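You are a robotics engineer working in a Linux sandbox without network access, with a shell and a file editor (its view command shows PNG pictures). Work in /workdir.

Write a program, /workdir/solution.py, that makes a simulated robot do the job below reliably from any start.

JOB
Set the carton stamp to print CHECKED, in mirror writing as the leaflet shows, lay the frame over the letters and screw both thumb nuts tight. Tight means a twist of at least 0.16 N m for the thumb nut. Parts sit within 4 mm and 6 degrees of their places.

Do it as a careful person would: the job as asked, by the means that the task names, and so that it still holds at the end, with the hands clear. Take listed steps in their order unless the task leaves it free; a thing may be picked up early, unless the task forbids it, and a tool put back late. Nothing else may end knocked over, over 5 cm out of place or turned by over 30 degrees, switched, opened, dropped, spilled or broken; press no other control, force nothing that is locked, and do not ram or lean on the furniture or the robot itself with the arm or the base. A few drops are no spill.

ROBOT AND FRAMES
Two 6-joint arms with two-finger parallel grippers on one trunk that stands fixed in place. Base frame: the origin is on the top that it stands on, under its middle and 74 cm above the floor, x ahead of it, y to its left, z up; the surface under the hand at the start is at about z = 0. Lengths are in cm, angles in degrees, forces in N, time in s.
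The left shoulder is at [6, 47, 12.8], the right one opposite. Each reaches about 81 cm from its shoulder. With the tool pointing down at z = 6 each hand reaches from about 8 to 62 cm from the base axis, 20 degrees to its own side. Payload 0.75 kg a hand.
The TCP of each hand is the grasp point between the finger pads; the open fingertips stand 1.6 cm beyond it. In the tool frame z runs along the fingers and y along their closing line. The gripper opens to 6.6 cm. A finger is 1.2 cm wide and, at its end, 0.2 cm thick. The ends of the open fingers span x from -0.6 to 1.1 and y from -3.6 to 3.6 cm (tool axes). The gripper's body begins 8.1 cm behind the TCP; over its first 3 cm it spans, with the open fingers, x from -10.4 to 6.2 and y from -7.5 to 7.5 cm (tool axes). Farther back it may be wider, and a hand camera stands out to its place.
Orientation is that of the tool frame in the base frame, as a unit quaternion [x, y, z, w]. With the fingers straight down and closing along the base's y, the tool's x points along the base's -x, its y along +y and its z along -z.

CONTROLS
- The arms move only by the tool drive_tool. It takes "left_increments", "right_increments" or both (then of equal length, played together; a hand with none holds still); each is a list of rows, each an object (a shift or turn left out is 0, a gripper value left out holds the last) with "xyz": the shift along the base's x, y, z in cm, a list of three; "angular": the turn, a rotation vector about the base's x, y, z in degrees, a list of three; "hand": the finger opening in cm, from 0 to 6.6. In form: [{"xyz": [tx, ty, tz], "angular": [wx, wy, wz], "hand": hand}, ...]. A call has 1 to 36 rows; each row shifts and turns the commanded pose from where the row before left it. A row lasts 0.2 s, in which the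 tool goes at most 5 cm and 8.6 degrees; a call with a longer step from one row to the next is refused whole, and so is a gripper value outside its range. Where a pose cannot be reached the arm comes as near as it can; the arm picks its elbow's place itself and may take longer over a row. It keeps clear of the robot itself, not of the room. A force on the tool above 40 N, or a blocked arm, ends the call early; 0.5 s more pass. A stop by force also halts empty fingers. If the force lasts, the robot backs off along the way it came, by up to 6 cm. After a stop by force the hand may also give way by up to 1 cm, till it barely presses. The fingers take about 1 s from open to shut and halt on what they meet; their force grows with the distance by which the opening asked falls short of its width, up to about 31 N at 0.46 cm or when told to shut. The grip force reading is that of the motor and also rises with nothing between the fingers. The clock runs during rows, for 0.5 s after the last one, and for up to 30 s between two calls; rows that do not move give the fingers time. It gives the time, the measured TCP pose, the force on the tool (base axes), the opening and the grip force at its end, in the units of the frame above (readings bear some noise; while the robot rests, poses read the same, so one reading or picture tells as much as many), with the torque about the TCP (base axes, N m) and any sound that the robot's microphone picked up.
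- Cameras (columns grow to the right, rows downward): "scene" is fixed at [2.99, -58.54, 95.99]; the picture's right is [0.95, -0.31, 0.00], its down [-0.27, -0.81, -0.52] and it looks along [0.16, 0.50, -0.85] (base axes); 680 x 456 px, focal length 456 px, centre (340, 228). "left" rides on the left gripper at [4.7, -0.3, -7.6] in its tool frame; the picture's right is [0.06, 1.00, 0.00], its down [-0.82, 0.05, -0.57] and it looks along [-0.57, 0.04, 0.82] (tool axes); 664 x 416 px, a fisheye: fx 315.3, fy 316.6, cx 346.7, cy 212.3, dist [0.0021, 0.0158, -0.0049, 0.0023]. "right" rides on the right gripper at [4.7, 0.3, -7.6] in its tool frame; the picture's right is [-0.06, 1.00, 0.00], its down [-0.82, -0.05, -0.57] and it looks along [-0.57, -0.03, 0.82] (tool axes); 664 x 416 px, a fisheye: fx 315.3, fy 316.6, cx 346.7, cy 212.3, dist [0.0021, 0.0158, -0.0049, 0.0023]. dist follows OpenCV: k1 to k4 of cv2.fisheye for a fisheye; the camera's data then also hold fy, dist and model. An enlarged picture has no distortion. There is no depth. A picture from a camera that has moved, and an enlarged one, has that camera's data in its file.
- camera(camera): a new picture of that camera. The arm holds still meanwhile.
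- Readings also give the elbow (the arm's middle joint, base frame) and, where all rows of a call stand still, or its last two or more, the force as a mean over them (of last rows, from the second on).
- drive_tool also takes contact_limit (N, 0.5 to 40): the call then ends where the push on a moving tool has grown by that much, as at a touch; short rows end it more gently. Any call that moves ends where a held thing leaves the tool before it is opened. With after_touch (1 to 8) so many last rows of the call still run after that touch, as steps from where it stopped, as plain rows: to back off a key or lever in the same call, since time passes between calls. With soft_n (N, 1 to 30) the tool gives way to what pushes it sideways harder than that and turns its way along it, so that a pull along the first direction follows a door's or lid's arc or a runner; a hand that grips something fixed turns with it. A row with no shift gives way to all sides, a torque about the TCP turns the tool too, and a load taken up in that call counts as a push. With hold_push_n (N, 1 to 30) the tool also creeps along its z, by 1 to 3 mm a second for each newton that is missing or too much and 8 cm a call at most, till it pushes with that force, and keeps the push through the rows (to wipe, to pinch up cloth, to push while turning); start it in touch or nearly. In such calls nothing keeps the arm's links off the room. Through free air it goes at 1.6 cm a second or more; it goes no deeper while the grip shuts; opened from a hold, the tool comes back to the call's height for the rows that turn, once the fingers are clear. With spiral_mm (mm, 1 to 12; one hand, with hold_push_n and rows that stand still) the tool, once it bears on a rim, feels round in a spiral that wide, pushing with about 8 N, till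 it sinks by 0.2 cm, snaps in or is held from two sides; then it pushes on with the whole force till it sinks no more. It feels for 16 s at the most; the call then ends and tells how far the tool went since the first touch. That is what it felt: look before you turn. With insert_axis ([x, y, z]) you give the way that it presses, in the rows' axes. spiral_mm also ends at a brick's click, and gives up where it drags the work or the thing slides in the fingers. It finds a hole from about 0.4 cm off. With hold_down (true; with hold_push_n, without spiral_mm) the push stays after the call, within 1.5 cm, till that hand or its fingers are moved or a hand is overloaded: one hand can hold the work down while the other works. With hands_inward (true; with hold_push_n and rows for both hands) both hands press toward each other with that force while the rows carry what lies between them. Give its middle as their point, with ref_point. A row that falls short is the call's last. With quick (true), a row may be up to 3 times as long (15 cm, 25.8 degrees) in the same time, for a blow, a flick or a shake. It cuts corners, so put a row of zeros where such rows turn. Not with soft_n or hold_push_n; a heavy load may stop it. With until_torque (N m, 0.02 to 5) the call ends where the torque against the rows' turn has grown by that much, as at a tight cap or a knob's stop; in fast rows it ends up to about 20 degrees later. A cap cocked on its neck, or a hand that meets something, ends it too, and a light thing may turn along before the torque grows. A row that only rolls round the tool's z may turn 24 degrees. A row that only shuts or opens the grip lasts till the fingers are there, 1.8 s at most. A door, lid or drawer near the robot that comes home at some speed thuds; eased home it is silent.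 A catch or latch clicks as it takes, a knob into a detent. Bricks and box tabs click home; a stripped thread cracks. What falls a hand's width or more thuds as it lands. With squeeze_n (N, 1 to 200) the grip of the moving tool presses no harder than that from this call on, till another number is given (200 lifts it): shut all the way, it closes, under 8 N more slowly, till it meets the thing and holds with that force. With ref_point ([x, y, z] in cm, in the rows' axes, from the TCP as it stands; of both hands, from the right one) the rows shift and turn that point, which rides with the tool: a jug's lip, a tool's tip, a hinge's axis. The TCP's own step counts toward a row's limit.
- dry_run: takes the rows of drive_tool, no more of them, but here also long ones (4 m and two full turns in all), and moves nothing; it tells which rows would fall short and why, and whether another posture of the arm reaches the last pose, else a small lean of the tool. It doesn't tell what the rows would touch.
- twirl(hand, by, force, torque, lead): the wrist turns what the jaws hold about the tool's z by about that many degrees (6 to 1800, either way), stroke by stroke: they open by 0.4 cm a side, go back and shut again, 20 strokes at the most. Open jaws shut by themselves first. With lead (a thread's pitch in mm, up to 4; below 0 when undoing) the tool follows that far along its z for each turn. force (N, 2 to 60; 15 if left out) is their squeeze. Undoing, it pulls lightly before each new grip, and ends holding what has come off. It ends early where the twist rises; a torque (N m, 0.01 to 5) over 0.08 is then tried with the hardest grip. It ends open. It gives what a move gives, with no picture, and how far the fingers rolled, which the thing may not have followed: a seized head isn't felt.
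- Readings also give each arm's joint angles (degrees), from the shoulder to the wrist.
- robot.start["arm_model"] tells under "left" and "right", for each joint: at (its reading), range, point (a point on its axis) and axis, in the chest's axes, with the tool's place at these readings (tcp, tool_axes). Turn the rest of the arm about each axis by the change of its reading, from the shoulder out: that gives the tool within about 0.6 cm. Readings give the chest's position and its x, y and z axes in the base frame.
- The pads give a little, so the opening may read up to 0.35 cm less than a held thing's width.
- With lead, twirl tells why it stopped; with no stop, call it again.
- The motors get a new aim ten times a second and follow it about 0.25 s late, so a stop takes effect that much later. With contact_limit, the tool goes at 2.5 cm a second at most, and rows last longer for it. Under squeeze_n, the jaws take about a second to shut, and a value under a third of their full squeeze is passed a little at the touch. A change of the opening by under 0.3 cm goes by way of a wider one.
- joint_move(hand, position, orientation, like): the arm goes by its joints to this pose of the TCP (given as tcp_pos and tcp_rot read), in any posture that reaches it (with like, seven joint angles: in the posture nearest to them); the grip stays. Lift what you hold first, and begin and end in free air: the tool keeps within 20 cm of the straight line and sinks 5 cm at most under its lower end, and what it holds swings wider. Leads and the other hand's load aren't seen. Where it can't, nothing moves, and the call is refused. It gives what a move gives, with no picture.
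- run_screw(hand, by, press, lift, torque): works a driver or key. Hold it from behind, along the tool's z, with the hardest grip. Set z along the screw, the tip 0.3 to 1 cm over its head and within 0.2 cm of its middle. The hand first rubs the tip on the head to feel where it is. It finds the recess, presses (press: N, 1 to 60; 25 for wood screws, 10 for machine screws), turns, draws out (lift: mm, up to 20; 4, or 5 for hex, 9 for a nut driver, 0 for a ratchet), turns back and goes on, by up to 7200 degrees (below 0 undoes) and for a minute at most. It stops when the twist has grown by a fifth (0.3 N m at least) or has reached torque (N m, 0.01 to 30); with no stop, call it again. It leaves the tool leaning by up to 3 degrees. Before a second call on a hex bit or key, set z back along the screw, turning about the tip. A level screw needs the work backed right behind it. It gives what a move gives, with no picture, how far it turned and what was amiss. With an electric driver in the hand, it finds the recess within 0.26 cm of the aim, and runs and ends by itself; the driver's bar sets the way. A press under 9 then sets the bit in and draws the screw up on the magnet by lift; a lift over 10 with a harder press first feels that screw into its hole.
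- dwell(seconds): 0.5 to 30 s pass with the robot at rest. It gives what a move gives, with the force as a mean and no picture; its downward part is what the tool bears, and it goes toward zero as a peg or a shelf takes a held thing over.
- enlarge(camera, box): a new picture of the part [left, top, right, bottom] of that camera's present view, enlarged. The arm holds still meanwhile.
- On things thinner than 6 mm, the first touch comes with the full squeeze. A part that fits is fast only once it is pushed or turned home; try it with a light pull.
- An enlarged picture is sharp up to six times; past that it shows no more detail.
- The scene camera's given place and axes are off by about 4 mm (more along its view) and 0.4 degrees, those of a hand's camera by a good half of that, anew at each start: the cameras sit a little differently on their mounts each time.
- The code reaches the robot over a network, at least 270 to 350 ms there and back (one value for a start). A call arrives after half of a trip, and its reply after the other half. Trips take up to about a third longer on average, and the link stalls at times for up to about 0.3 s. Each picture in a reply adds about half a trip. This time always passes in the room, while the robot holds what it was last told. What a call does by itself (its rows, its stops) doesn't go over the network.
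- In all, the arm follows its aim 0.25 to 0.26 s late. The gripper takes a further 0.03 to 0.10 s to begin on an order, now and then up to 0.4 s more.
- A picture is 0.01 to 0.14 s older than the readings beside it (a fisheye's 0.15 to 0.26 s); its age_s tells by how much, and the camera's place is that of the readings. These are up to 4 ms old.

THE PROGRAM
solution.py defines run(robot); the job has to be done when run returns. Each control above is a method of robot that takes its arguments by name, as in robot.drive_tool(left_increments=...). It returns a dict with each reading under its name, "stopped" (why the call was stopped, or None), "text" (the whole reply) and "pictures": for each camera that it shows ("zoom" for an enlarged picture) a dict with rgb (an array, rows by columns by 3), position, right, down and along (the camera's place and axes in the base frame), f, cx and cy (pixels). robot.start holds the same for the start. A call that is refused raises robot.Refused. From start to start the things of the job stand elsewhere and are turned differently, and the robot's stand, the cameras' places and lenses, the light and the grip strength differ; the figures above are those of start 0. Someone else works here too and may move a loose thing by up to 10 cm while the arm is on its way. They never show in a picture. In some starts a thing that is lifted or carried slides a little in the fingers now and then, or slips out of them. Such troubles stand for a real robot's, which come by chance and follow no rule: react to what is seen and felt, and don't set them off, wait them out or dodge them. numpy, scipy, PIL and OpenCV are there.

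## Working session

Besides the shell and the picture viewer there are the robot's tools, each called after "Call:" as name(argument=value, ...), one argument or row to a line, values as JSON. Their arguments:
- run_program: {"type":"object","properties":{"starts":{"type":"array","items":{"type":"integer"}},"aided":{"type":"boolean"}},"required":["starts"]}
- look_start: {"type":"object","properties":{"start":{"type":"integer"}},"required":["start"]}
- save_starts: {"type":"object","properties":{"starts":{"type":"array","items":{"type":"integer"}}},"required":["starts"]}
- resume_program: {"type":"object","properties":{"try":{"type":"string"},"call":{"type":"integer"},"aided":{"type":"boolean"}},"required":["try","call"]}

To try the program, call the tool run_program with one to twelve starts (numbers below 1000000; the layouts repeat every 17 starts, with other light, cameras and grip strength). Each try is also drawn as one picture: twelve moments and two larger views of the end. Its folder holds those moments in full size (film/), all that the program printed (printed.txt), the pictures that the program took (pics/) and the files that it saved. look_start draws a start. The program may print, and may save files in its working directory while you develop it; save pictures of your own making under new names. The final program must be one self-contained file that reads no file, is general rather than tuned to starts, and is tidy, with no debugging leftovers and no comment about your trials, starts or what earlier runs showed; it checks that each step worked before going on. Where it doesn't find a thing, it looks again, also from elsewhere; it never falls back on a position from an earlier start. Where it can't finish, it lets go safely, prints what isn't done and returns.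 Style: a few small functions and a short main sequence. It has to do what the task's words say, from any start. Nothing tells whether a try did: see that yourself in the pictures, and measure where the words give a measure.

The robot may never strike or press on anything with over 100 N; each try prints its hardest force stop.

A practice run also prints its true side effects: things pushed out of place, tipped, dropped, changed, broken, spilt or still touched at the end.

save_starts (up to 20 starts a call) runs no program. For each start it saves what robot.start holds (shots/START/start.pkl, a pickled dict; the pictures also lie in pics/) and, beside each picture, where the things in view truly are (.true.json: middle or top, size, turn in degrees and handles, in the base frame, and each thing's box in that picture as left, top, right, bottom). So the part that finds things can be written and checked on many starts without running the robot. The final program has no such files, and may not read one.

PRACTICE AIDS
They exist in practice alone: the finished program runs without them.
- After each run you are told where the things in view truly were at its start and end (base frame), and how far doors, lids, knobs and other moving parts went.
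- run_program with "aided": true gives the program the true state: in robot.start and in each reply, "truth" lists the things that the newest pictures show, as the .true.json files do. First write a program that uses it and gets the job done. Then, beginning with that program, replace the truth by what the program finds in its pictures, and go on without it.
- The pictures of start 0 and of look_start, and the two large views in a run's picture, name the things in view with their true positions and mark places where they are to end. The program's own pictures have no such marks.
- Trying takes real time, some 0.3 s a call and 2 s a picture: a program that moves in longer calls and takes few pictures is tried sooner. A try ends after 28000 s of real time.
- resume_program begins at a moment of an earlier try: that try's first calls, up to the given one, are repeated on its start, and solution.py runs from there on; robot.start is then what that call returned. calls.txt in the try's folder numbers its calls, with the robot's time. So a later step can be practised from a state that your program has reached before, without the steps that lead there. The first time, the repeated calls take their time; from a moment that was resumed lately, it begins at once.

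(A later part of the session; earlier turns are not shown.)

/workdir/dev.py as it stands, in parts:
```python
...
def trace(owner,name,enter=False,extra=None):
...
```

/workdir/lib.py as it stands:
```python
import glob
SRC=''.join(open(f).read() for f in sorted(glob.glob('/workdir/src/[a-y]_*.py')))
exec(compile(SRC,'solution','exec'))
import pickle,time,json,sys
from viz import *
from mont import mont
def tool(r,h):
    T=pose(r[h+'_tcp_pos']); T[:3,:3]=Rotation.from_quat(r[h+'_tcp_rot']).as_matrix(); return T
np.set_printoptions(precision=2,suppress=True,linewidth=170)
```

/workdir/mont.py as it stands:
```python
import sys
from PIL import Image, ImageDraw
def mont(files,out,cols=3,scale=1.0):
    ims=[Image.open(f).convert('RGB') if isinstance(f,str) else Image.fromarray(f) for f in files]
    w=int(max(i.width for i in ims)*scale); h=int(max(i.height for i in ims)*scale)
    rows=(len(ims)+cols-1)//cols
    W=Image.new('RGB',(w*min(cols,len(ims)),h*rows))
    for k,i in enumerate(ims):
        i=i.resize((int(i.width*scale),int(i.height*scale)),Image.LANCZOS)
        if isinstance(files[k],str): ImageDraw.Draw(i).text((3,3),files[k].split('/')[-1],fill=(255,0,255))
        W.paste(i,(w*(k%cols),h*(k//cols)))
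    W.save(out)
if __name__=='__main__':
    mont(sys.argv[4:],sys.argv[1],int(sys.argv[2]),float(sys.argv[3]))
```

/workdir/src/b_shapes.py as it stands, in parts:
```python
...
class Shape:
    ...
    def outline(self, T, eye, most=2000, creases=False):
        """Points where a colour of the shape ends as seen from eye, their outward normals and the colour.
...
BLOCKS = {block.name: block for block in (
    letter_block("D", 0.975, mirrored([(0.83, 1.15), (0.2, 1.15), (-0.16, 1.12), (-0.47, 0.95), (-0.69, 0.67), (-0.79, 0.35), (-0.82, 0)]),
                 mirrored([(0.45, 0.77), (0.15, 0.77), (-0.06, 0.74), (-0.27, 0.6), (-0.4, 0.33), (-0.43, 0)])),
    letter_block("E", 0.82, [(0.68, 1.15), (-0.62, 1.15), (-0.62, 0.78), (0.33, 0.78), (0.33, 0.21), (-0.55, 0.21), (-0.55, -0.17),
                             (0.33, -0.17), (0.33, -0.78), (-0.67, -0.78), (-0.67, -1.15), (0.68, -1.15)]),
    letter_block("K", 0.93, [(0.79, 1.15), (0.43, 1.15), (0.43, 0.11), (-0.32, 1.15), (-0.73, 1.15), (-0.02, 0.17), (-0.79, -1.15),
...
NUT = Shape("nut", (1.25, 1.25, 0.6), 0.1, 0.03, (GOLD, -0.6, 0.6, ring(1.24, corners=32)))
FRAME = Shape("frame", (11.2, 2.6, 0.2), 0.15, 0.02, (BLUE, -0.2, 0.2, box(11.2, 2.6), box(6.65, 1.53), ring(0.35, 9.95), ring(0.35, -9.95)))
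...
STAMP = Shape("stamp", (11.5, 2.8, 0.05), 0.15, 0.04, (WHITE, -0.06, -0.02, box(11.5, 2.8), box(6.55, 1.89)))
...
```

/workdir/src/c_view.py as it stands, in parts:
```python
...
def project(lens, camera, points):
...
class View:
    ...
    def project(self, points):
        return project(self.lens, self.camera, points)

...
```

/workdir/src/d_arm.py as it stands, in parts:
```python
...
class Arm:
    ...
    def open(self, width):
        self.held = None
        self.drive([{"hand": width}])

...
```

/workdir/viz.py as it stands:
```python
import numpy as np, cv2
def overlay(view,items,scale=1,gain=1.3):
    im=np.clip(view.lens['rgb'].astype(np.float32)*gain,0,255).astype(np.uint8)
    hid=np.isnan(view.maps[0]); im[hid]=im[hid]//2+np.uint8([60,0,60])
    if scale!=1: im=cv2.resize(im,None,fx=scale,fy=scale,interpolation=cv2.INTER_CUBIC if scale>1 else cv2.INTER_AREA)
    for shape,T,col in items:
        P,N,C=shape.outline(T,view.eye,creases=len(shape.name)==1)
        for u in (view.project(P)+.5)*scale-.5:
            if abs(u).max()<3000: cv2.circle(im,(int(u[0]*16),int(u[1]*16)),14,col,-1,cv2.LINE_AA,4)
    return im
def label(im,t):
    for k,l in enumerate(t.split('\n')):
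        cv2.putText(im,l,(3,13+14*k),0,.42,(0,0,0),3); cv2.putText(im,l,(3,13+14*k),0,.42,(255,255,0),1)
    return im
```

Call:
run_program(
  starts=[10,6,2],
)

```text
start 10: the program ran to its end; ended at 395 s after 109 calls; force stops 0; side effects: none; picture: runs/011_start10/film.png
truly, at the start (base frame, cm): letter d block middle [15.1, 21.1, 1.3], turned 79.0 degrees; letter e block middle [38.5, -10.6, 1.3], turned -116.0 degrees; letter k block middle [30.9, 36.6, 1.3], turned 144.0 degrees; letter c block middle [47.4, 21.3, 1.3], turned 5.0 degrees; letter e block middle [20.8, 16.5, 1.3], turned -19.0 degrees; letter h block middle [40.0, 3.5, 1.3], turned 29.0 degrees; letter c block middle [17.9, -5.3, 1.3], turned 48.0 degrees; type frame middle [26.6, -39.8, 1.6], turned -94.0 degrees; thumb nut middle [15.0, -11.7, 0.6], turned 25.0 degrees; thumb nut middle [22.2, -20.6, 0.6], turned 88.0 degrees; frame rest middle [26.6, -39.8, 0.7], turned -94.0 degrees; type tray middle [33.0, 19.5, 0.5], turned -90.0 degrees; letter a block middle [36.3, 11.7, 1.7], turned -92.0 degrees; carton stamp middle [30.0, -10.0, 5.8], turned -90.0 degrees
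truly, at the end (base frame, cm): letter d block middle [15.1, 21.1, 1.3], turned 79.0 degrees; letter e block middle [38.5, -10.6, 1.3], turned -116.0 degrees; letter k block middle [30.9, 36.6, 1.3], turned 144.0 degrees; letter c block middle [47.4, 21.3, 1.3], turned 5.0 degrees; letter e block middle [20.8, 16.5, 1.3], turned -19.0 degrees; letter h block middle [40.0, 3.5, 1.3], turned 29.0 degrees; letter c block middle [17.9, -5.3, 1.3], turned 48.0 degrees; type frame middle [30.1, -9.9, 9.3], turned -90.0 degrees; thumb nut middle [30.0, -19.9, 10.1], turned -79.0 degrees; thumb nut middle [26.4, -28.6, 0.6], turned 86.0 degrees; carton stamp middle [30.0, -10.0, 5.8], turned -90.0 degrees; frame rest middle [26.6, -39.8, 0.7], turned -94.0 degrees; type tray middle [33.0, 19.5, 0.5], turned -90.0 degrees; letter a block middle [36.3, 11.7, 1.7], turned -92.0 degrees; stamp leaflet middle [61.2, -14.8, 13.3], turned -75.0 degrees
Traceback (most recent call last):
  File "solution.py", line 1069, in run
    try: _run(TAP)
         ~~~~^^^^^
  File "solution.py", line 994, in experiment
    for x in (STUD,-STUD): job.screw_nut(pose((x,0,1.0)))
                           ~~~~~~~~~~~~~^^^^^^^^^^^^^^^^^
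  File "solution.py", line 1036, in g
    try: r=f(*a,**k)
           ~^^^^^^^^
  File "solution.py", line 955, in screw_nut
    arm = self.fetch(NUT, place)
  File "solution.py", line 870, in fetch
    plan = self.pick(thing, place)
  File "solution.py", line 1036, in g
    try: r=f(*a,**k)
           ~^^^^^^^^
  File "solution.py", line 844, in pick
    self.inspect(arm, thing)
    ~~~~~~~~~~~~^^^^^^^^^^^^
  File "solution.py", line 1036, in g
    try: r=f(*a,**k)
           ~^^^^^^^^
  File "solution.py", line 700, in inspect
    raise Trouble(f"the {shape.name} is not where it was seen")
<run_path>.Trouble: the nut is not where it was seen

calls 109 pics 33 sim 393 real 561 cpu 113 troubles 3

start 6: the program ran to its end; ended at 810 s after 428 calls; force stops 0; side effects: none; picture: runs/011_start6/film.png
truly, at the start (base frame, cm): letter d block middle [17.5, 2.6, 1.3], turned -86.0 degrees; letter e block middle [44.9, -6.1, 1.3], turned -93.0 degrees; letter k block middle [30.6, 28.2, 1.7], turned -77.0 degrees; letter c block middle [49.0, 9.2, 1.3], turned -53.0 degrees; letter e block middle [39.1, -6.2, 1.3], turned -49.0 degrees; letter h block middle [22.2, 22.8, 1.3], turned 118.0 degrees; letter c block middle [41.3, -16.5, 1.3], turned -25.0 degrees; type frame middle [39.4, -46.7, 1.6], turned -127.0 degrees; thumb nut middle [20.7, -18.5, 0.6], turned 72.0 degrees; thumb nut middle [39.4, -23.4, 0.6], turned -89.0 degrees; carton stamp middle [30.0, -15.0, 5.8], turned -90.0 degrees; letter a block middle [35.3, 10.2, 1.7], turned -91.0 degrees; type tray middle [31.8, 18.0, 0.5], turned -89.0 degrees; stamp leaflet middle [61.3, -16.8, 13.3], turned -95.0 degrees; frame rest middle [39.4, -46.7, 0.7], turned -127.0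 degrees
truly, at the end (base frame, cm): letter d block middle [30.0, -9.4, 9.8], turned -90.0 degrees; letter e block middle [30.0, -11.2, 9.8], turned -90.0 degrees; letter k block middle [30.0, -13.0, 9.8], turned -90.0 degrees; letter c block middle [30.0, -20.3, 9.8], turned -90.0 degrees; letter e block middle [30.0, -16.5, 9.8], turned -90.0 degrees; letter h block middle [30.0, -18.4, 9.8], turned 90.0 degrees; letter c block middle [30.0, -14.8, 9.8], turned -90.0 degrees; type frame middle [30.0, -14.9, 9.3], turned 90.0 degrees; thumb nut middle [14.0, -18.4, 0.6], turned 85.0 degrees; thumb nut middle [39.4, -23.4, 0.6], turned -89.0 degrees; carton stamp middle [30.0, -15.0, 5.8], turned -90.0 degrees; letter a block middle [35.3, 10.4, 1.7], turned -91.0 degrees; frame rest middle [39.4, -46.7, 0.7], turned -127.0 degrees; type tray middle [31.8, 18.1, 0.5], turned -89.0 degrees; stamp leaflet middle [61.3, -16.8, 13.3], turned -95.0 degrees
Traceback (most recent call last):
  File "solution.py", line 1069, in run
    try: _run(TAP)
         ~~~~^^^^^
  File "solution.py", line 994, in experiment
    for x in (STUD,-STUD): job.screw_nut(pose((x,0,1.0)))
                           ~~~~~~~~~~~~~^^^^^^^^^^^^^^^^^
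  File "solution.py", line 1036, in g
    try: r=f(*a,**k)
           ~^^^^^^^^
  File "solution.py", line 955, in screw_nut
    arm = self.fetch(NUT, place)
  File "solution.py", line 870, in fetch
    plan = self.pick(thing, place)
  File "solution.py", line 1036, in g
    try: r=f(*a,**k)
           ~^^^^^^^^
  File "solution.py", line 844, in pick
    self.inspect(arm, thing)
    ~~~~~~~~~~~~^^^^^^^^^^^^
  File "solution.py", line 1036, in g
    try: r=f(*a,**k)
           ~^^^^^^^^
  File "solution.py", line 700, in inspect
    raise Trouble(f"the {shape.name} is not where it was seen")
<run_path>.Trouble: the nut is not where it was seen

calls 428 pics 98 sim 809 real 1118 cpu 151 troubles 3

start 2: the program ran to its end; ended at 563 s after 168 calls; force stops 0; side effects: none; picture: runs/011_start2/film.png
truly, at the start (base frame, cm): letter d block middle [11.4, 27.9, 1.3], turned -92.0 degrees; letter e block middle [36.8, 24.8, 1.7], turned 25.0 degrees; letter k block middle [40.6, -0.3, 1.3], turned 70.0 degrees; letter c block middle [45.5, 27.6, 1.3], turned 174.0 degrees; letter e block middle [15.7, -2.1, 1.3], turned -72.0 degrees; letter h block middle [22.5, 16.8, 1.3], turned 12.0 degrees; letter c block middle [37.1, 16.1, 1.7], turned 95.0 degrees; type frame middle [40.9, -39.4, 1.6], turned -72.0 degrees; thumb nut middle [10.9, -18.3, 0.6], turned 169.0 degrees; thumb nut middle [38.6, -5.7, 0.6], turned -78.0 degrees; carton stamp middle [30.0, -10.0, 5.8], turned -90.0 degrees; type tray middle [33.6, 19.1, 0.5], turned -91.0 degrees; letter a block middle [36.8, 11.2, 1.7], turned -93.0 degrees; stamp leaflet middle [62.5, -8.3, 13.3], turned -99.0 degrees; frame rest middle [40.9, -39.4, 0.7], turned -72.0 degrees
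truly, at the end (base frame, cm): letter d block middle [11.4, 27.9, 1.3], turned -92.0 degrees; letter e block middle [36.8, 24.8, 1.7], turned 25.0 degrees; letter k block middle [40.6, -0.3, 1.3], turned 70.0 degrees; letter c block middle [45.5, 27.6, 1.3], turned 174.0 degrees; letter e block middle [15.7, -2.1, 1.3], turned -72.0 degrees; letter h block middle [22.5, 16.8, 1.3], turned 12.0 degrees; letter c block middle [37.1, 16.1, 1.7], turned 95.0 degrees; type frame middle [30.0, -10.1, 9.3], turned 90.0 degrees; thumb nut middle [30.0, -20.0, 10.1], turned 59.0 degrees; thumb nut middle [28.7, 0.1, 10.7], turned -148.0 degrees; carton stamp middle [30.0, -10.0, 5.8], turned -90.0 degrees; letter a block middle [36.8, 11.2, 1.7], turned -93.0 degrees; type tray middle [33.6, 19.1, 0.5], turned -91.0 degrees; frame rest middle [40.9, -39.4, 0.7], turned -72.0 degrees; stamp leaflet middle [62.5, -8.3, 13.3], turned -99.0 degrees
calls 168 pics 42 sim 563 real 760 cpu 115 troubles 0
```

```bash
cd /workdir && cat > tr.sh <<'E'
#!/bin/bash
# tr.sh rundir from to [grep -v pattern]
awk -v a=${2:-0} -v b=${3:-99999} '$1>=a && $1<=b' $1/trace.txt | sed 's/\[0.01 0.01 0.01 0.01 0.01 0.01\]//; s/  */ /g; s/\[3 3 3 0.30 0.30 30\]//; s/measure \([a-zA-Z?]*\) ([^)]*) ([^)]*)/measure \1/' | grep -v -E "${4:-NOTHING}" | cut -c1-${5:-240}
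E
chmod +x tr.sh; ./tr.sh runs/011_start2 26 999 '^ ?[0-9]+ [0-9.]+ move' 900
```

```text
 30 69.7 measure frame  0.25 = (40.56 -38.83 1.43 y108.0 t0.0) #30 sh0.98 e [-0.29 -0.01 -0.05 0.52 1.3 -2.31]
 30 69.7 inspect right frame(39.70 -36.63 1.06 y107.9 t0.6) = None #30
 36 76.4 measure frame  0.25 = (40.61 -38.73 1.46 y108.1 t0.0) #36 sh0.97 e [-0.25 0.01 -0.05 0.76 1.26 -2.24]
 36 76.4 inspect right frame(40.56 -38.83 1.43 y108.0 t0.0) = None #36
 42 84.7 close right = None w 5.12
 44 86.2 measure_held right = None #44 sh0.96 grip [ 0.36 0.01 1.19 -1.18 -0.11 -0.14]
 44 86.2 < pick = Pick(0.00 right hand(0.28 0.00 1.20 y180.0 t180.0) True) 
 50 98.8 measure_held right = None #50 sh0.97 grip [ 0.49 0.02 1.15 -0.14 -0.34 -0.04]
 50 98.8 observe right 1.50 = (0.19 -5.61 3.19 y-0.3 t1.8) [ 0.19 -5.61 3.19 -1.3 -1.18 -0.28]
 59 108.6 measure_held right = None #59 sh0.97 grip [ 0.52 0.02 1.17 0.11 -0.38 -0.07]
 59 108.6 observe right = (-0.01 0.01 2.10 y0.1 t0.3) [-0.01 0.01 2.1 -0.27 -0.21 0.08]
 60 119.0 STOPPED drive_tool stopped in row 3 (right hand): it sank and bears again, or is held from two sides; the commanded pose is now the measured one
 60 119.0 press right 5 3 = stopped in row 3 (right hand): it sank and bears again, or is held from two sides; the commanded pose is now the measured one tool (29.59 -10.54 10.78 y89.8 t178.6) F [-0.4, 1.0, 4.1] | the right tool went since the first touch: [-0.31, -0.27, -1.13] stopped in row 3 (right hand): it sank and bears again, or is held from two sides; the commanded pose is now the measured one
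 61 119.0 measure_held right = None #61 sh0.97 grip [ 0.62 0.02 1.14 0.66 -0.61 0.04]
 61 119.0 observe right = (-0.29 0.02 0.56 y0.0 t0.7) [-0.29 0.02 0.56 -0.31 0.64 0.03]
 62 119.0 measure_held right = None #62 sh0.97 grip [ 0.64 0.02 1.14 0.77 -0.71 0.05]
 62 119.0 observe right = (-0.31 0.02 0.57 y0.0 t0.7) [-0.31 0.02 0.57 -0.4 0.53 0.03]
 64 123.5 > check right frame(-0.31 0.02 0.57 y0.0 t0.7)
 65 123.5 measure frame [0.04 0.04 0.05 0.50 0.15 0.20] 0.32 = (29.53 -9.87 9.66 y-90.1 t0.7) #65 sh0.97 e [-0.26 -0.27 0.31 -0.79 1.2 -2.49]
 65 123.5 < check = (-0.29 0.02 0.55 y0.0 t1.0) 
 65 123.5 < lay_frame = None 
 65 123.5 > screw_nut (9.95 0.00 1.00 y0.0 t0.0)
 65 123.5 > pick nut(10.62 -18.18 0.31 y-1.0 t1.4) (9.95 0.00 1.00 y0.0 t0.0)
 69 139.0 measure nut  0.25 = (10.67 -18.02 0.80 y-1.4 t0.0) #69 sh0.92 e [ 0.01 -0.3 0.3 -0.78 0.94 -2.12]
 69 139.0 inspect right nut(10.62 -18.18 0.31 y-1.0 t1.4) = None #69
 72 144.3 measure nut  0.25 = (10.75 -17.96 0.89 y3.7 t0.0) #72 sh0.92 e [ 0.02 -0.26 0.38 -0.59 1.31 -2.05]
 72 144.3 inspect right nut(10.67 -18.02 0.80 y-1.4 t0.0) = None #72
 75 148.8 close right = None w 2.34
 77 150.3 measure_held right = None #77 sh0.87 grip [ 0.04 0.02 1.27 0.54 0.22 -0.11]
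 77 150.3 < pick = Pick(0.00 right hand(0.10 0.00 1.30 y180.0 t180.0) True) 
 81 157.7 measure_held right = None #81 sh0.84 grip [-0.06 0.01 1.42 0.58 0.23 -0.12]
 81 157.7 measure frame [0.04 0.04 0.05 0.50 0.15 0.20] 0.67 = (29.53 -9.88 9.65 y-90.0 t1.0) #81 sh0.89 e [-0.3 -0.27 0.25 -0.45 1.33 -2.38]
 81 157.7 observe right 1.50 = (9.92 0.07 4.83 y-0.4 t0.7) [ 9.92 0.07 4.83 0.65 0.13 -0.41]
 83 159.8 measure_held right = None #83 sh0.59 grip [-0.12 0. 1.5 0.62 0.25 -0.12]
 83 159.8 observe right = (10.03 -0.00 2.42 y0.1 t0.2) [10.03 -0. 2.42 -0.13 0.13 0.1 ]
 84 178.8 press right 5 3 = None tool (29.61 -19.90 12.00 y89.1 t178.9) F [-5.6, -13.1, 7.6] | the right tool went since the first touch: [0.06, 0.14, -0.09]
 85 178.8 measure_held right = None #85 sh0.60 grip [-0.25 -0. 1.57 0.62 0.28 -0.12]
 85 178.8 measure frame [0.04 0.04 0.05 0.50 0.15 0.20] 0.32 = (29.55 -9.85 9.65 y-90.0 t1.0) #85 sh0.88 e [-0.31 -0.28 0.28 -0.21 1.22 -2.33]
 85 178.8 observe right = (10.06 0.02 1.32 y-0.8 t1.0) [10.06 0.02 1.32 -0.5 -0.88 -0.78]
 86 250.6 twirl (29.51 -19.86 11.52 y78.2 t179.7) None : [29.81, -19.58, 11.23] right_tcp_rot: [0.763, 0.646, 0.007, 0.007] right_contact_force: [1.0, 0.4, 0.2] right_mean force: [0.24, 0.46, -0.47] right_moment: [0.03, -0.03, 0.01] right_grip_width: 5.76 right_finger_force: 0.2 right_joint angles: [49.5, 4.3, 0.0, 107.3, -0.9, 67.6, 149.2] right_elbow: [11.3, -40.89, 42.3] chest position: [0.01, 0.01, 12.81] chest axes: [[1.0, 0.0, 0.0], [0.0, 1.0, 0.0], [0.0, 0.0, 1.0]] fingers rolled: 910.0 strokes: 6
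 88 326.6 twirl (29.49 -19.91 11.94 y79.8 t179.2) None : [29.8, -19.63, 11.66] right_tcp_rot: [0.754, 0.657, 0.005, 0.011] right_contact_force: [0.2, -0.2, 0.6] right_mean force: [-0.45, -0.58, -0.55] right_moment: [0.02, 0.01, -0.03] right_grip_width: 6.61 right_finger_force: 0.2 right_joint angles: [49.7, 4.1, 0.0, 106.7, -1.4, 68.8, 148.0] right_elbow: [10.99, -40.65, 42.2] chest position: [0.01, 0.01, 12.81] chest axes: [[1.0, 0.0, 0.0], [0.0, 1.0, 0.0], [0.0, 0.0, 1.0]] fingers rolled: 720.0 strokes: 5
 90 389.3 STOPPED twirl the twist at the wrist rose to the torque asked for
 90 389.3 twirl (28.59 -19.31 12.06 y160.7 t178.0) the twist at the wrist rose to the torque asked for : [28.89, -19.02, 11.8] right_tcp_rot: [0.148, 0.989, -0.011, 0.001] right_contact_force: [0.0, 0.4, -0.6] right_mean force: [-0.05, 0.25, -0.3] right_moment: [-0.01, -0.01, -0.01] right_grip_width: 3.69 right_finger_force: 0.0 right_joint angles: [51.1, 4.7, 0.0, 105.7, -0.8, 70.7, 68.4] right_elbow: [11.31, -40.48, 42.29] chest position: [0.01, 0.01, 12.81] chest axes: [[1.0, 0.0, 0.0], [0.0, 1.0, 0.0], [0.0, 0.0, 1.0]] fingers rolled: 668.0 strokes: 6 stopped: the twist at the wrist rose to the torque asked for
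 93 392.8 < screw_nut = None 
 93 392.8 > screw_nut (-9.95 0.00 1.00 y0.0 t0.0)
 93 392.8 > pick nut(38.48 -5.80 -0.09 y-0.2 t2.6) (-9.95 0.00 1.00 y0.0 t0.0)
 97 403.8 inspect right nut(38.48 -5.80 -0.09 y-0.2 t2.6) = None #97
 100 409.7 inspect right nut(38.22 -5.28 0.79 y-0.4 t6.3) = None #100
 107 418.6 close right = None w 2.33
 109 420.0 measure_held right = None #109 sh0.81 grip [ 0.37 -0.03 1.43 0.11 -15.19 -0.72]
 109 420.0 < pick = Pick(7.42 right hand(0.43 0.00 1.23 y180.0 t165.0) False) 
 109 420.0 > set_down right (-9.95 0.00 1.00 y0.0 t0.0) 3.80
 115 437.5 press right 3 14 = None tool (8.42 -6.11 2.26 y119.8 t164.5) F [0.3, 0.0, 2.4] | 
 117 440.2 < set_down = None 
 117 440.2 > pick nut(8.04 -5.47 0.60 y-60.0 t0.0) (-9.95 0.00 1.00 y0.0 t0.0)
 123 456.4 measure nut  0.25 = (7.77 -6.27 0.68 y-50.3 t0.1) #123 sh0.89 e [0.14 0.22 0.04 3.66 0.9 1.28]
 123 456.4 inspect left nut(8.04 -5.47 0.60 y-60.0 t0.0) = None #123
 125 460.7 measure nut  0.25 = (7.72 -6.37 0.75 y-47.6 t0.0) #125 sh0.92 e [0.15 0.18 0.05 3.89 1.55 1.22]
 125 460.7 inspect left nut(7.77 -6.27 0.68 y-50.3 t0.1) = None #125
 129 466.0 close left = None w 2.33
 131 467.4 measure_held left = None #131 sh0.87 grip [ 0.07 -0. 1.18 0.33 -0.28 20.06]
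 131 467.4 < pick = Pick(0.17 left hand(0.09 0.03 1.30 y-160.0 t180.0) True) 
 136 478.0 measure_held left = None #136 sh0.78 grip [ 0.01 0. 1.26 0.34 -0.27 20.07]
 136 478.0 measure frame [0.04 0.04 0.05 0.50 0.15 0.20] 0.67 = (29.50 -10.13 9.64 y-90.3 t1.0) #136 sh0.87 e [0.12 0.84 0.05 3.19 2.43 1.12]
 136 478.0 observe left 1.50 = (-10.69 -0.07 4.36 y-120.2 t0.5) [ -10.69 -0.07 4.36 -0.22 0.55 -120.15]
 141 483.1 measure_held left = None #141 sh0.70 grip [-0.06 0. 1.37 0.33 -0.26 20.09]
 141 483.1 measure frame [0.04 0.04 0.05 0.50 0.15 0.20] 0.32 = (29.51 -10.12 9.64 y-90.3 t1.0) #141 sh0.90 e [0.11 0.88 0.09 3.26 2.19 1.09]
 141 483.1 observe left = (-9.85 -0.12 2.61 y-120.0 t0.4) [ -9.85 -0.12 2.61 -0.44 0.01 -119.96]
 148 490.6 measure_held left = None #148 sh0.71 grip [-0.03 0. 1.32 0.35 -0.24 20.1 ]
 148 490.6 measure frame [0.04 0.04 0.05 0.50 0.15 0.20] 0.32 = (29.50 -10.13 9.65 y-90.3 t1.0) #148 sh0.90 e [0.12 0.88 0.1 3.24 2.05 1.06]
 148 490.6 observe left = (-9.72 0.02 3.05 y-120.0 t0.2) [ -9.72 0.02 3.05 0.23 0.09 -120.04]
 155 497.8 measure_held left = None #155 sh0.71 grip [-0.01 0. 1.31 0.35 -0.23 20.1 ]
 155 497.8 measure frame [0.04 0.04 0.05 0.50 0.15 0.20] 0.32 = (29.51 -10.13 9.65 y-90.3 t1.0) #155 sh0.87 e [0.11 0.88 0.1 3.2 1.99 1.05]
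 155 497.8 observe left = (-9.86 0.21 2.90 y-120.1 t0.6) [ -9.86 0.21 2.9 0.69 0.16 -120.08]
 162 505.1 measure_held left = None #162 sh0.65 grip [-0.07 0.01 1.4 0.33 -0.23 20.11]
 162 505.1 measure frame [0.04 0.04 0.05 0.50 0.15 0.20] 0.32 = (29.52 -10.12 9.65 y-90.3 t1.0) #162 sh0.82 e [0.11 0.89 0.11 3.29 1.95 1.03]
 162 505.1 observe left = (-9.72 -0.02 2.10 y-120.0 t0.0) [ -9.72 -0.02 2.1 -0.03 0.03 -120.01]
 163 523.4 press left 5 3 = None tool (29.22 -0.30 12.54 y-10.2 t179.1) F [-2.1, 3.1, 2.4] | the left tool went since the first touch: [-0.38, 0.28, -0.02]
 164 523.4 measure_held left = None #164 sh0.67 grip [-0.23 0.01 1.58 0.34 -0.21 20.11]
 164 523.4 measure frame [0.04 0.04 0.05 0.50 0.15 0.20] 0.32 = (29.52 -10.15 9.65 y-90.3 t1.0) #164 sh0.89 e [0.1 0.9 0.11 3.12 1.79 1.1 ]
 164 523.4 observe left = (-10.02 -0.56 1.86 y-120.1 t0.7) [ -10.02 -0.56 1.86 0.9 0.11 -120.1 ]
 165 559.3 STOPPED twirl the grip shut on nothing
 165 559.3 twirl (29.04 0.45 12.57 y30.5 t178.8) the grip shut on nothing time_s: 559.3 left_tcp_pos: [28.95, -0.42, 12.46] left_tcp_rot: [0.967, 0.253, -0.001, 0.026] left_contact_force: [-0.8, 1.4, -1.0] left_mean force: [-0.81, 1.77, -0.93] left_moment: [0.01, 0.02, 0.05] left_grip_width: 1.16 left_finger_force: 12.5 left_joint angles: [63.9, 34.0, 0.0, 59.6, 0.7, 83.5, -86.8] left_elbow: [15.71, 27.42, 34.22] : [24.27, -41.62, 27.39] right_tcp_rot: [-0.02, 1.0, 0.014, -0.01] right_contact_force: [-1.0, 0.1, 0.4] right_mean force: [-0.05, 0.14, 0.21] right_moment: [0.02, 0.01, 0.0] right_grip_width: 4.21 right_finger_force: 0.0 right_joint angles: [14.6, -30.6, 0.0, 109.7, 1.9, 101.6, 12.6] right_elbow: [-3.77, -49.78, 41.79] chest position: [0.01, 0.01, 12.81] chest axes: [[1.0, 0.0, 0.0], [0.0, 1.0, 0.0], [0.0, 0.0, 1.0]] fingers rolled: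 132.0 strokes: 2 stopped: the grip shut on no
 168 563.1 < screw_nut = None 
```

View /workdir/runs/011_start6/film.png

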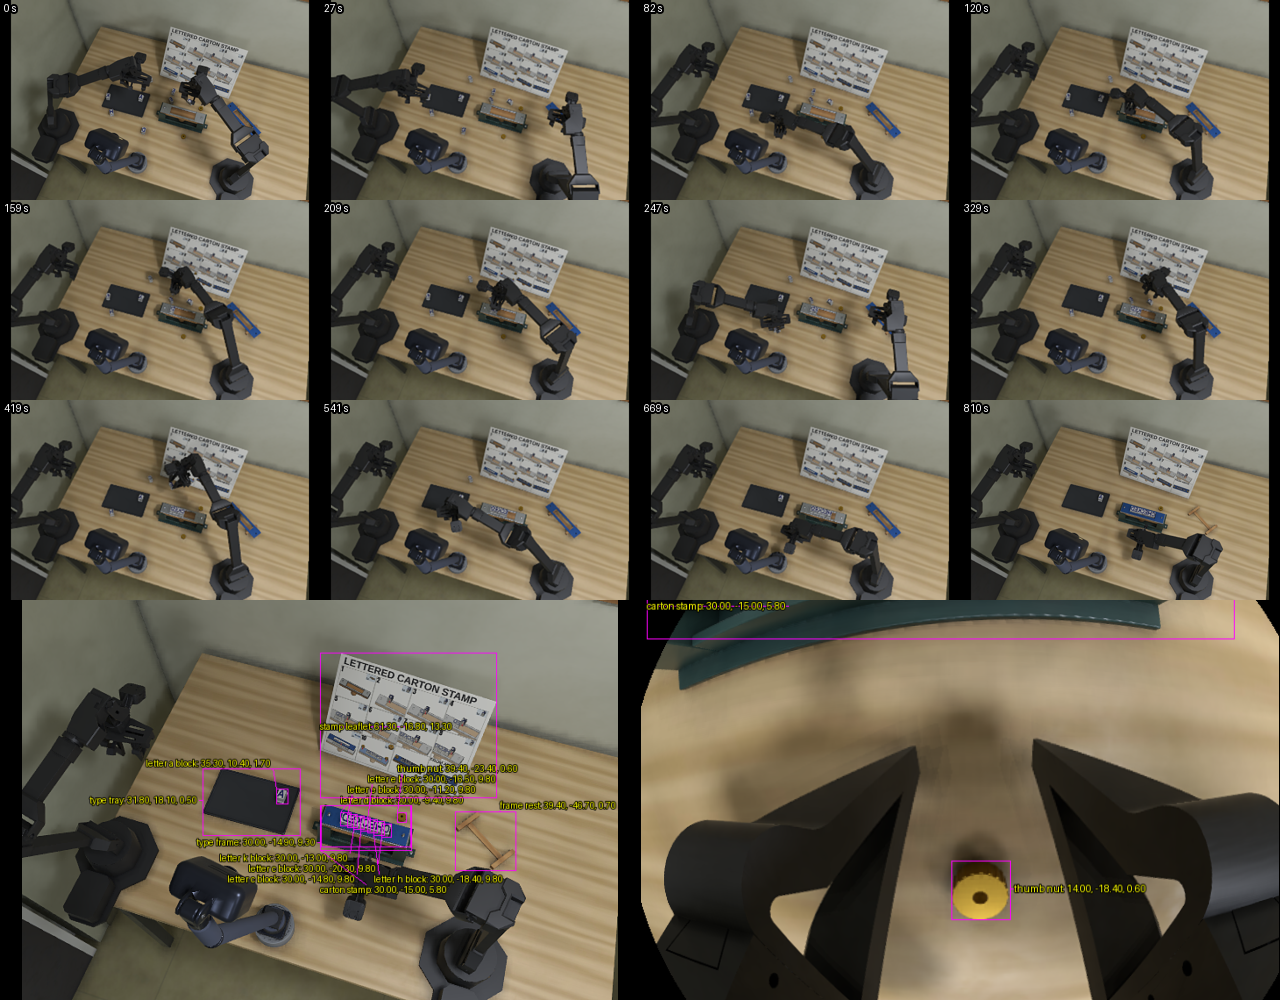

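```bash
cd /workdir && cat > vw.py <<'E'
# vw.py rundir cols scale call call ... : pictures with the fits made on them
from lib import *
start,log,FITS=pickle.load(open(sys.argv[1]+'/log.pkl','rb'))
SH={**BLOCKS,'nut':NUT,'frame':FRAME,'stamp':STAMP}
def picture(n):
    p=dict(list(log[n-1][2]['pictures'].values())[0]); p['rgb']=cv2.imdecode(p['rgb'],1); return p
ims=[]; sc=float(sys.argv[3])
for a in sys.argv[4:]:
    n=int(a.rstrip('r')); p=picture(n); fs=[f for f in FITS if f[0]==n]
    im=np.clip(p['rgb']*1.25,0,255).astype(np.uint8); im=cv2.resize(im,None,fx=sc,fy=sc,interpolation=cv2.INTER_AREA); t=str(n)
    for f in ([] if a.endswith('r') else fs[-6:]):
        P,N,C=SH[f[1]].outline(f[3],f[2][:3,3],creases=len(f[1])==1)
        for u in (project(p,f[2],P)+.5)*sc-.5:
            if abs(u).max()<3000: cv2.circle(im,(int(u[0]*16),int(u[1]*16)),12,(255,0,0) if f[1]!='stamp' else (0,255,0),-1,cv2.LINE_AA,4)
        t+=' %s %.2f/%.2f'%(f[1],f[4],f[5])
    ims.append(label(im,t))
mont(ims,'/workdir/v/a.png',int(sys.argv[2]))
E
python3 vw.py runs/011_start2 4 .5 72 77 81 83 85 87 89 91 100 162 164 166;  ./tr.sh runs/011_start10 66 999 '^ ?[0-9]+ [0-9.]+ (move|measure )' 400
```

```text
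 69 154.7 inspect right nut(14.99 -11.91 0.61 y1.5 t3.6) = None #69
 73 160.7 inspect right nut(15.11 -11.84 0.70 y1.6 t4.9) = None #73
 80 169.5 close right = None w 2.41
 82 171.0 measure_held right = None #82 sh0.88 grip [ 0.03 0. 1.37 -0.08 -0.04 79.98]
 82 171.0 < pick = Pick(0.01 right hand(0.02 0.10 1.30 y-100.0 t180.0) True) 
 86 178.5 measure_held right = None #86 sh0.88 grip [-0.02 -0. 1.46 -0.06 0. 79.97]
 86 178.5 observe right 1.50 = (9.75 0.01 4.56 y-0.4 t0.4) [ 9.75 0.01 4.56 0.41 -0.15 -0.37]
 92 184.7 measure_held right = None #92 sh0.82 grip [-0.03 -0. 1.47 -0.04 0.04 79.97]
 92 184.7 observe right = (9.93 -0.04 2.52 y-0.1 t0.1) [ 9.93 -0.04 2.52 -0.14 -0.04 -0.08]
 93 204.3 press right 5 3 = None tool (30.19 -20.06 11.85 y167.8 t179.1) F [2.0, -1.8, 6.2] | the right tool went since the first touch: [-0.02, 0.02, -0.2]
 94 204.3 measure_held right = None #94 sh0.60 grip [-0.22 -0. 1.61 -0.03 0.07 79.97]
 94 204.3 observe right = (9.87 0.29 1.15 y-2.2 t0.9) [ 9.87 0.29 1.15 0.82 0.39 -2.17]
 95 267.8 twirl (29.99 -20.06 11.47 y81.4 t179.5) None : [30.09, -20.34, 11.3] right_tcp_rot: [0.747, 0.665, -0.008, 0.008] right_contact_force: [-0.2, -0.3, 0.0] right_mean force: [0.29, 0.52, -0.08] right_moment: [0.0, -0.03, 0.0] right_grip_width: 3.75 right_finger_force: 0.0 right_joint angles: [48.3, 4.7, 0.0, 106.7, -0.7, 69.7, 145.2] right_elbow: [11.61, -40.54, 42.07] chest position: [0.03
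 97 330.5 twirl (29.96 -20.10 11.37 y73.7 t179.7) None : [30.06, -20.37, 11.2] right_tcp_rot: [0.79, 0.614, -0.009, 0.008] right_contact_force: [0.5, -1.2, -0.2] right_mean force: [-0.5, -0.33, -0.49] right_moment: [0.03, -0.05, 0.03] right_grip_width: 3.75 right_finger_force: 0.1 right_joint angles: [48.3, 4.7, 0.0, 106.9, -0.8, 69.6, 152.9] right_elbow: [11.61, -40.54, 42.07] chest position: [0.
 99 368.8 STOPPED twirl the twist at the wrist rose to the torque asked for
 99 368.8 twirl (29.99 -19.94 11.30 y142.5 t179.6) the twist at the wrist rose to the torque asked for : [30.11, -20.23, 11.13] right_tcp_rot: [0.305, 0.952, -0.012, -0.002] right_contact_force: [1.2, 0.2, -0.2] right_mean force: [0.03, 0.46, 0.01] right_moment: [0.03, -0.01, 0.01] right_grip_width: 3.74 right_finger_force: 0.0 right_joint angles: [48.2, 5.1, 0.0, 106.5, -0.4, 69.8, 83.8] right_el
 102 372.3 < screw_nut = None 
 102 372.3 > screw_nut (-9.95 0.00 1.00 y0.0 t0.0)
 102 372.3 > pick nut(22.71 -20.65 0.17 y0.5 t1.3) (-9.95 0.00 1.00 y0.0 t0.0)
 106 388.2 inspect right nut(22.71 -20.65 0.17 y0.5 t1.3) = None #106
 109 393.4 recognise [D E K C H A] [ 26.2 -16.85 0. ] [[0 0 0]] 0.80 10 = None #109
 109 393.4 recognise [?] [ 26.2 -16.85 0. ] [[0 90 0] [0 -90 0] [102 0 0] [-102 0 0] [180 0 0]] 0.90 15 = None #109
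 109 393.4 recognise [nut] [ 26.96 -29.11 0. ] [[0 0 0]] 0.80 360 = nut(27.11 -29.22 0.45 y-0.7 t0.3) sh0.92 bl0.00 seen1.00 #109
 109 393.4 ! inspect the nut is not where it was seen
 109 393.4 ! pick the nut is not where it was seen
 109 393.4 ! screw_nut the nut is not where it was seen
 109 393.4 Traceback (most recent call last):
```

View /workdir/v/a.png

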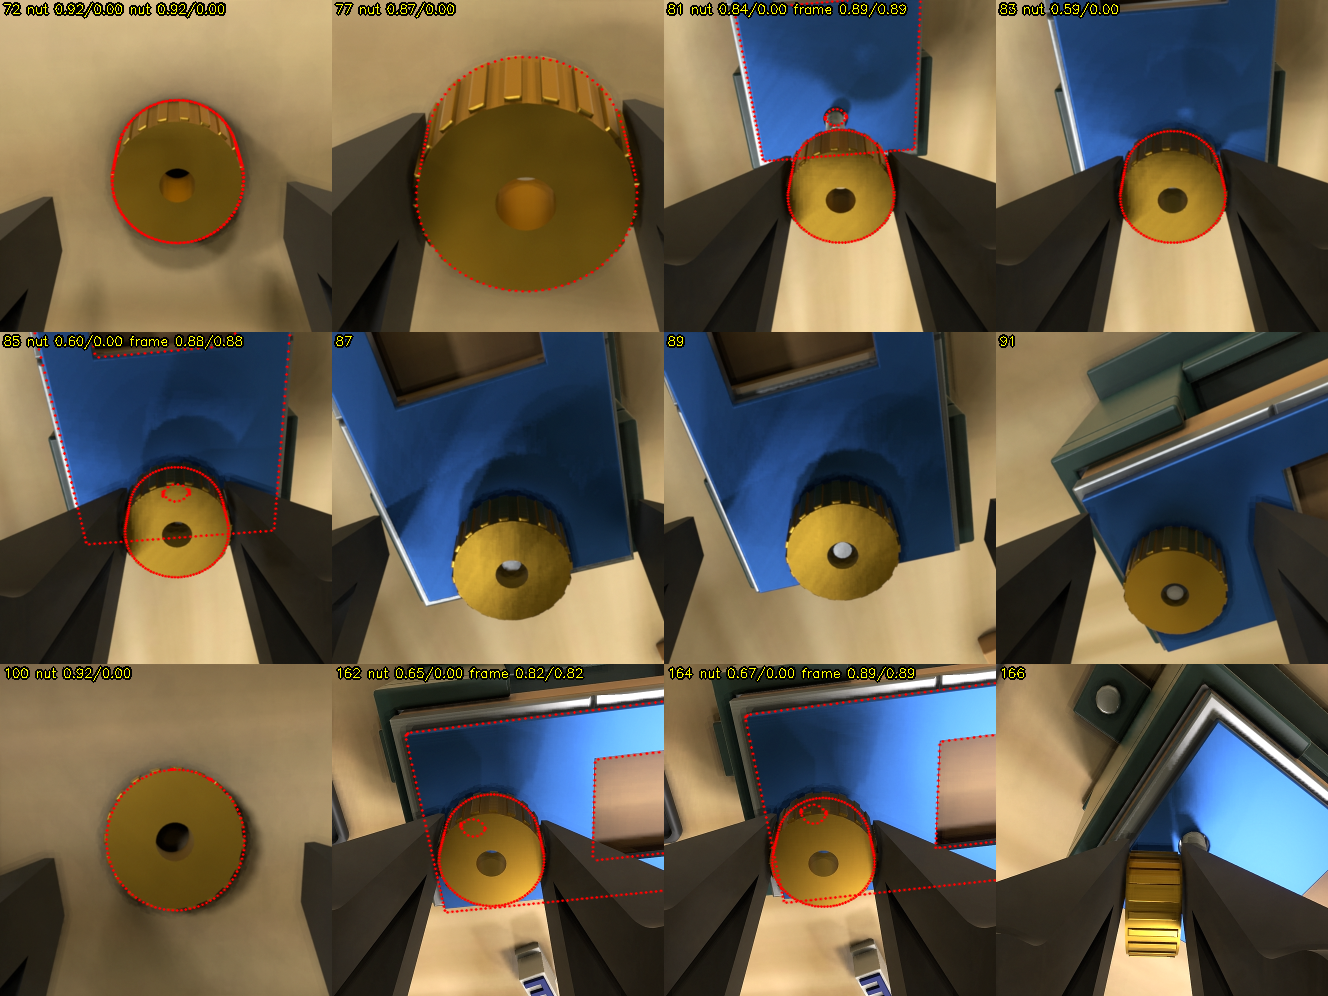

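```bash
cd /workdir && ./tr.sh runs/011_start6 26 999 '^ ?[0-9]+ [0-9.]+ (move|measure |inspect|close|> check|> pick|< set|STOPPED|measure_held)' 330 | sed 's/stopped in row [0-9] ([a-z]* hand): //g; s/; the commanded pose is now the measured one//g; s/it sank and bears again, or is held from two sides/SANK/g; s/observe \([a-z]*\) \(1.50 \)\?= ([^)]*)/obs/'; python3 - <<'E'
import pickle
for r in ('011_start10','011_start2'):
  s,l,F=pickle.load(open(f'/workdir/runs/{r}/log.pkl','rb'))
  for n,kw,q in l:
    if n=='twirl': print([x for x in q['text'].split('\n') if not x.startswith(('left','right','chest'))], [k for k in q if not k.startswith(('left','right','chest'))])
E
```

```text
 43 83.7 < pick = Pick(0.23 right hand(-0.28 0.00 1.25 y-0.0 t180.0) True) 
 47 89.5 obs [-4.92 0.06 4.69 0.12 0.18 0.72]
 51 93.7 obs [-4.9 0.07 1.78 0.27 -0. 0.42]
 52 112.8 press right 5 3 = None tool (30.28 -10.06 10.90 y-89.5 t179.3) F [0.1, 1.3, 8.1] | the right tool went since the first touch: [0.05, 0.13, 0.0]
 53 112.8 obs [-5.07 0.08 0.74 0.07 0.37 -0.27]
 54 117.2 press right 3 14 [-0. 1. -0.] = None tool (30.30 -9.64 10.90 y-89.7 t179.1) F [-3.2, -6.1, 5.7] | 
 55 117.2 obs [-5.46 0.08 0.77 0.27 0.11 -0.4 ]
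 58 120.8 < check = (-5.50 -0.05 0.73 y-0.0 t0.5) 
 58 120.8 > set_letter E (-3.73 0.00 0.75 y0.0 t0.0)
 88 168.9 < pick = Pick(1.08 right hand(-0.06 0.00 1.28 y-0.0 t170.0) True) 
 93 175.7 obs [-2.96 -0.19 4.01 -0.28 0.03 0.16]
 96 178.6 obs [-3.11 -0.07 1.73 0.23 0.19 -0.29]
 97 197.7 press right 5 3 = None tool (30.17 -11.95 10.87 y-91.2 t170.6) F [2.3, 2.8, 6.3] | the right tool went since the first touch: [0.0, 0.12, 0.0]
 98 197.7 obs [-3.36 -0.01 0.66 0.47 0.89 -0.74]
 99 202.1 press right 3 14 [-0. 1. -0.] = None tool (30.17 -11.53 10.85 y-91.2 t170.9) F [-1.9, -5.4, 5.6] | 
 100 202.1 obs [-3.79 0.01 0.68 0.32 0.4 -0.78]
 103 205.7 < check = (-3.79 -0.03 0.75 y0.4 t0.9) 
 103 205.7 > set_letter K (-1.98 0.00 0.75 y0.0 t0.0)
 122 233.2 < pick = Pick(5.00 left hand(0.28 0.00 1.25 y180.0 t180.0) False) 
 122 233.2 > set_down left (-1.98 0.00 0.75 y0.0 t0.0) 4.20
 127 247.1 press left 3 14 = None tool (17.21 6.28 2.29 y-150.3 t179.8) F [-1.5, 0.5, 6.8] | 
 148 279.9 < pick = Pick(0.08 right hand(-0.28 0.00 1.25 y-0.0 t180.0) True) 
 152 287.7 obs [-1.15 0.06 4.61 0.38 -0.01 0.07]
 156 291.9 obs [-1.44 0.04 1.88 0.1 -0.09 -0.06]
 157 311.0 press right 5 3 = None tool (30.05 -13.58 10.87 y-90.4 t179.0) F [2.8, 2.9, 3.9] | the right tool went since the first touch: [-0.02, 0.01, 0.0]
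 158 311.0 obs [-1.47 -0.05 0.64 0.4 -0.04 -0.27]
 159 315.4 press right 3 14 [-0. 1. -0.] = None tool (30.03 -12.98 10.88 y-90.5 t178.7) F [-2.1, -5.9, 3.7] | 
 160 315.4 obs [-2.07 -0.08 0.66 0.15 -0.66 -0.28]
 163 318.8 < check = (-2.05 -0.04 0.62 y0.5 t0.6) 
 163 318.8 > set_letter C (-0.17 0.00 0.75 y0.0 t0.0)
 175 337.3 < pick = Pick(1.91 right hand(0.28 0.00 1.25 y180.0 t180.0) True) 
 179 343.9 obs [ 0.77 -0.06 4.49 0.53 0.64 -0.36]
 184 349.1 obs [ 0.35 -0.1 1.58 0.55 2.25 -0.13]
 191 356.2 obs [ 0.43 -0.09 1.49 0.28 -0.54 0.5 ]
 192 375.8 press right 5 3 = None tool (30.02 -16.17 10.80 y90.1 t178.9) F [0.1, 0.2, 3.2] | the right tool went since the first touch: [-0.04, -0.11, 0.0]
 193 375.8 obs [ 0.4 -0.05 0.68 0.68 8.25 0.54]
 194 380.2 press right 3 14 [-0. 1. -0.] = None tool (30.12 -15.54 10.79 y90.5 t178.8) F [-3.2, -4.2, 3.7] | 
 195 380.2 obs [-0.32 0.02 0.78 -0.75 7.96 -0.35]
 198 383.8 < check = (-0.31 -0.03 0.82 y0.0 t6.0) 
 198 383.8 > set_letter E (1.54 0.00 0.75 y0.0 t0.0)
 219 415.1 < pick = Pick(5.72 right hand(0.38 -0.00 1.22 y-0.0 t150.0) False) 
 219 415.1 > set_down right (1.54 0.00 0.75 y0.0 t0.0) 4.20
 225 430.4 press right 3 14 = None tool (13.94 -3.00 2.00 y-119.9 t148.6) F [0.4, -0.1, 6.5] | 
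 245 454.2 < pick = Pick(0.00 right hand(-0.28 0.00 1.25 y-0.0 t180.0) True) 
 250 461.3 obs [2.19 0.02 4.62 0.54 0.25 0.26]
 253 464.4 obs [ 2.05 -0.02 1.7 -0.01 -0.15 -0.1 ]
 254 483.4 press right 5 3 = None tool (30.03 -17.01 10.89 y-90.3 t179.5) F [1.7, 2.8, 4.4] | the right tool went since the first touch: [-0.04, 0.04, 0.0]
 255 483.4 obs [ 1.98 -0.06 0.67 0.03 0.14 -0.04]
 256 487.9 press right 3 14 [ 0. 1. -0.] = None tool (30.11 -16.32 10.93 y-90.3 t178.7) F [-2.7, -5.6, 5.3] | 
 257 487.9 obs [ 1.34 0.02 0.7 -0.33 -0.55 -0.06]
 260 491.5 < check = (1.43 0.08 0.72 y0.4 t1.0) 
 260 491.5 > set_letter H (3.38 0.00 0.75 y0.0 t0.0)
 273 512.7 < pick = Pick(5.00 left hand(0.28 0.00 1.25 y180.0 t180.0) False) 
 273 512.7 > set_down left (3.38 0.00 0.75 y0.0 t0.0) 4.20
 278 526.1 press left 3 14 = None tool (17.24 6.05 2.70 y-150.8 t178.8) F [0.8, -0.1, 3.8] | 
 300 558.7 < pick = Pick(0.07 right hand(-0.28 0.00 1.25 y-0.0 t180.0) True) 
 304 566.9 obs [ 4.4 -0.19 4.22 -0.35 -0.66 -0.07]
 308 570.8 obs [ 3.91 0.06 1.86 0.39 -0.09 0.07]
 309 590.2 press right 5 3 = None tool (30.15 -18.97 10.81 y-90.4 t179.7) F [1.3, 2.7, 6.2] | the right tool went since the first touch: [0.01, -0.14, 0.01]
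 310 590.2 obs [ 3.96 0.07 0.61 0.26 -0.28 -0.59]
 311 594.6 press right 3 14 [ 0. 1. -0.] = None tool (30.12 -18.29 10.85 y-91.8 t179.3) F [-2.9, -3.4, 2.2] | 
 312 594.6 obs [ 3.29 0.04 0.64 0.23 -0.55 -1.77]
 315 598.4 < check = (3.28 0.03 0.69 y-0.6 t1.5) 
 315 598.4 > set_letter C (5.29 0.00 0.75 y0.0 t0.0)
 333 624.6 < pick = Pick(5.24 left hand(-0.16 0.00 1.27 y180.0 t160.0) False) 
 333 624.6 > set_down left (5.29 0.00 0.75 y0.0 t0.0) 4.20
 338 639.0 press left 3 14 = None tool (13.85 -5.99 2.58 y179.7 t157.0) F [0.1, -0.2, 4.0] | 
 357 669.1 < pick = Pick(0.00 right hand(-0.28 0.00 1.25 y-0.0 t180.0) True) 
 361 676.1 obs [ 6.32 -0.07 4.97 2.65 -1.92 -1.35]
 368 683.4 obs [ 5.4 0.01 1.7 0.49 -0.05 0.04]
 369 698.5 press right 5 3 = SANK tool (29.98 -20.68 10.88 y-90.2 t179.1) F [0.9, 0.1, 5.5] | the right tool went since the first touch: [-0.23, -0.42, -0.58] it sank and bears a
 370 698.5 obs [ 5.56 -0.04 0.61 0.77 1.48 -0.05]
 371 698.5 obs [ 5.56 -0.03 0.61 1. 1.32 -0.18]
 374 703.1 < check = (5.59 -0.04 0.66 y0.1 t0.1) 
 374 703.1 > lay_frame (0.00 0.00 0.20 y0.0 t0.0)
 391 725.0 < pick = Pick(0.00 right hand(0.28 0.00 1.20 y180.0 t180.0) True) 
 395 733.6 obs [-0.32 -5.71 3.96 0.06 0.65 -0.13]
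 401 740.0 obs [-0.1 -0.1 2.13 0.86 0.33 0.11]
 405 744.0 obs [ 0.03 -0.03 2.11 -0.02 0. 0.03]
 406 753.7 press right 5 3 = SANK tool (30.29 -15.64 11.54 y90.2 t178.9) F [-0.2, 0.6, 2.5] | the right tool went since the first touch: [0.01, -0.62, -0.57] it sank and bears ag
 407 753.7 obs [ 0.28 0.16 1.42 0.47 -6.1 0.15]
 412 758.6 obs [ 0.04 -0.05 2.19 0.33 -1.87 0.2 ]
 415 761.5 obs [ 0. -0.08 2.12 0.09 0.09 0.18]
 416 779.4 press right 5 3 = SANK tool (30.22 -15.61 10.80 y90.2 t169.5) F [-0.9, -0.7, 3.6] | the right tool went since the first touch: [0.16, -0.11, -1.17] it sank and bears a
 417 779.4 obs [ 0.1 0.14 0.75 -0.48 0.26 0.16]
 418 779.4 obs [ 0.17 0.18 0.76 -2.1 0.29 0.11]
 421 783.9 < check = (0.24 0.06 0.19 y0.0 t0.6) 
 421 783.9 < lay_frame = None 
 421 783.9 > screw_nut (9.95 0.00 1.00 y0.0 t0.0)
 428 808.9 recognise [D E K C H A] [ 26.07 -17.64 0. ] [[0 0 0]] 0.80 10 = None #428
 428 808.9 recognise [?] [ 26.07 -17.64 0. ] [[0 90 0] [0 -90 0] [102 0 0] [-102 0 0] [180 0 0]] 0.90 15 = None #428
 428 808.9 recognise [nut] [ 14.83 -19.32 0. ] [[0 0 0]] 0.80 360 = nut(14.29 -19.29 -0.22 y-0.2 t0.5) sh0.92 bl0.00 seen1.00 #428
 428 808.9 ! inspect the nut is not where it was seen
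 428 808.9 ! pick the nut is not where it was seen
 428 808.9 ! screw_nut the nut is not where it was seen
 428 808.9 Traceback (most recent call last):
['time_s: 267.8', 'fingers rolled: 990.0', 'strokes: 7'] ['stopped', 'text', 'time_s', 'fingers rolled', 'strokes', 'pictures']
['time_s: 330.5', 'fingers rolled: 910.0', 'strokes: 6'] ['stopped', 'text', 'time_s', 'fingers rolled', 'strokes', 'pictures']
['time_s: 368.8', 'fingers rolled: 303.0', 'strokes: 4', 'stopped: the twist at the wrist rose to the torque asked for'] ['stopped', 'text', 'time_s', 'fingers rolled', 'strokes', 'pictures']
['time_s: 250.6', 'fingers rolled: 910.0', 'strokes: 6'] ['stopped', 'text', 'time_s', 'fingers rolled', 'strokes', 'pictures']
['time_s: 326.6', 'fingers rolled: 720.0', 'strokes: 5'] ['stopped', 'text', 'time_s', 'fingers rolled', 'strokes', 'pictures']
['time_s: 389.3', 'fingers rolled: 668.0', 'strokes: 6', 'stopped: the twist at the wrist rose to the torque asked for'] ['stopped', 'text', 'time_s', 'fingers rolled', 'strokes', 'pictures']
['time_s: 559.3', 'fingers rolled: 132.0', 'strokes: 2', 'stopped: the grip shut on nothing'] ['stopped', 'text', 'time_s', 'fingers rolled', 'strokes', 'pictures']
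```

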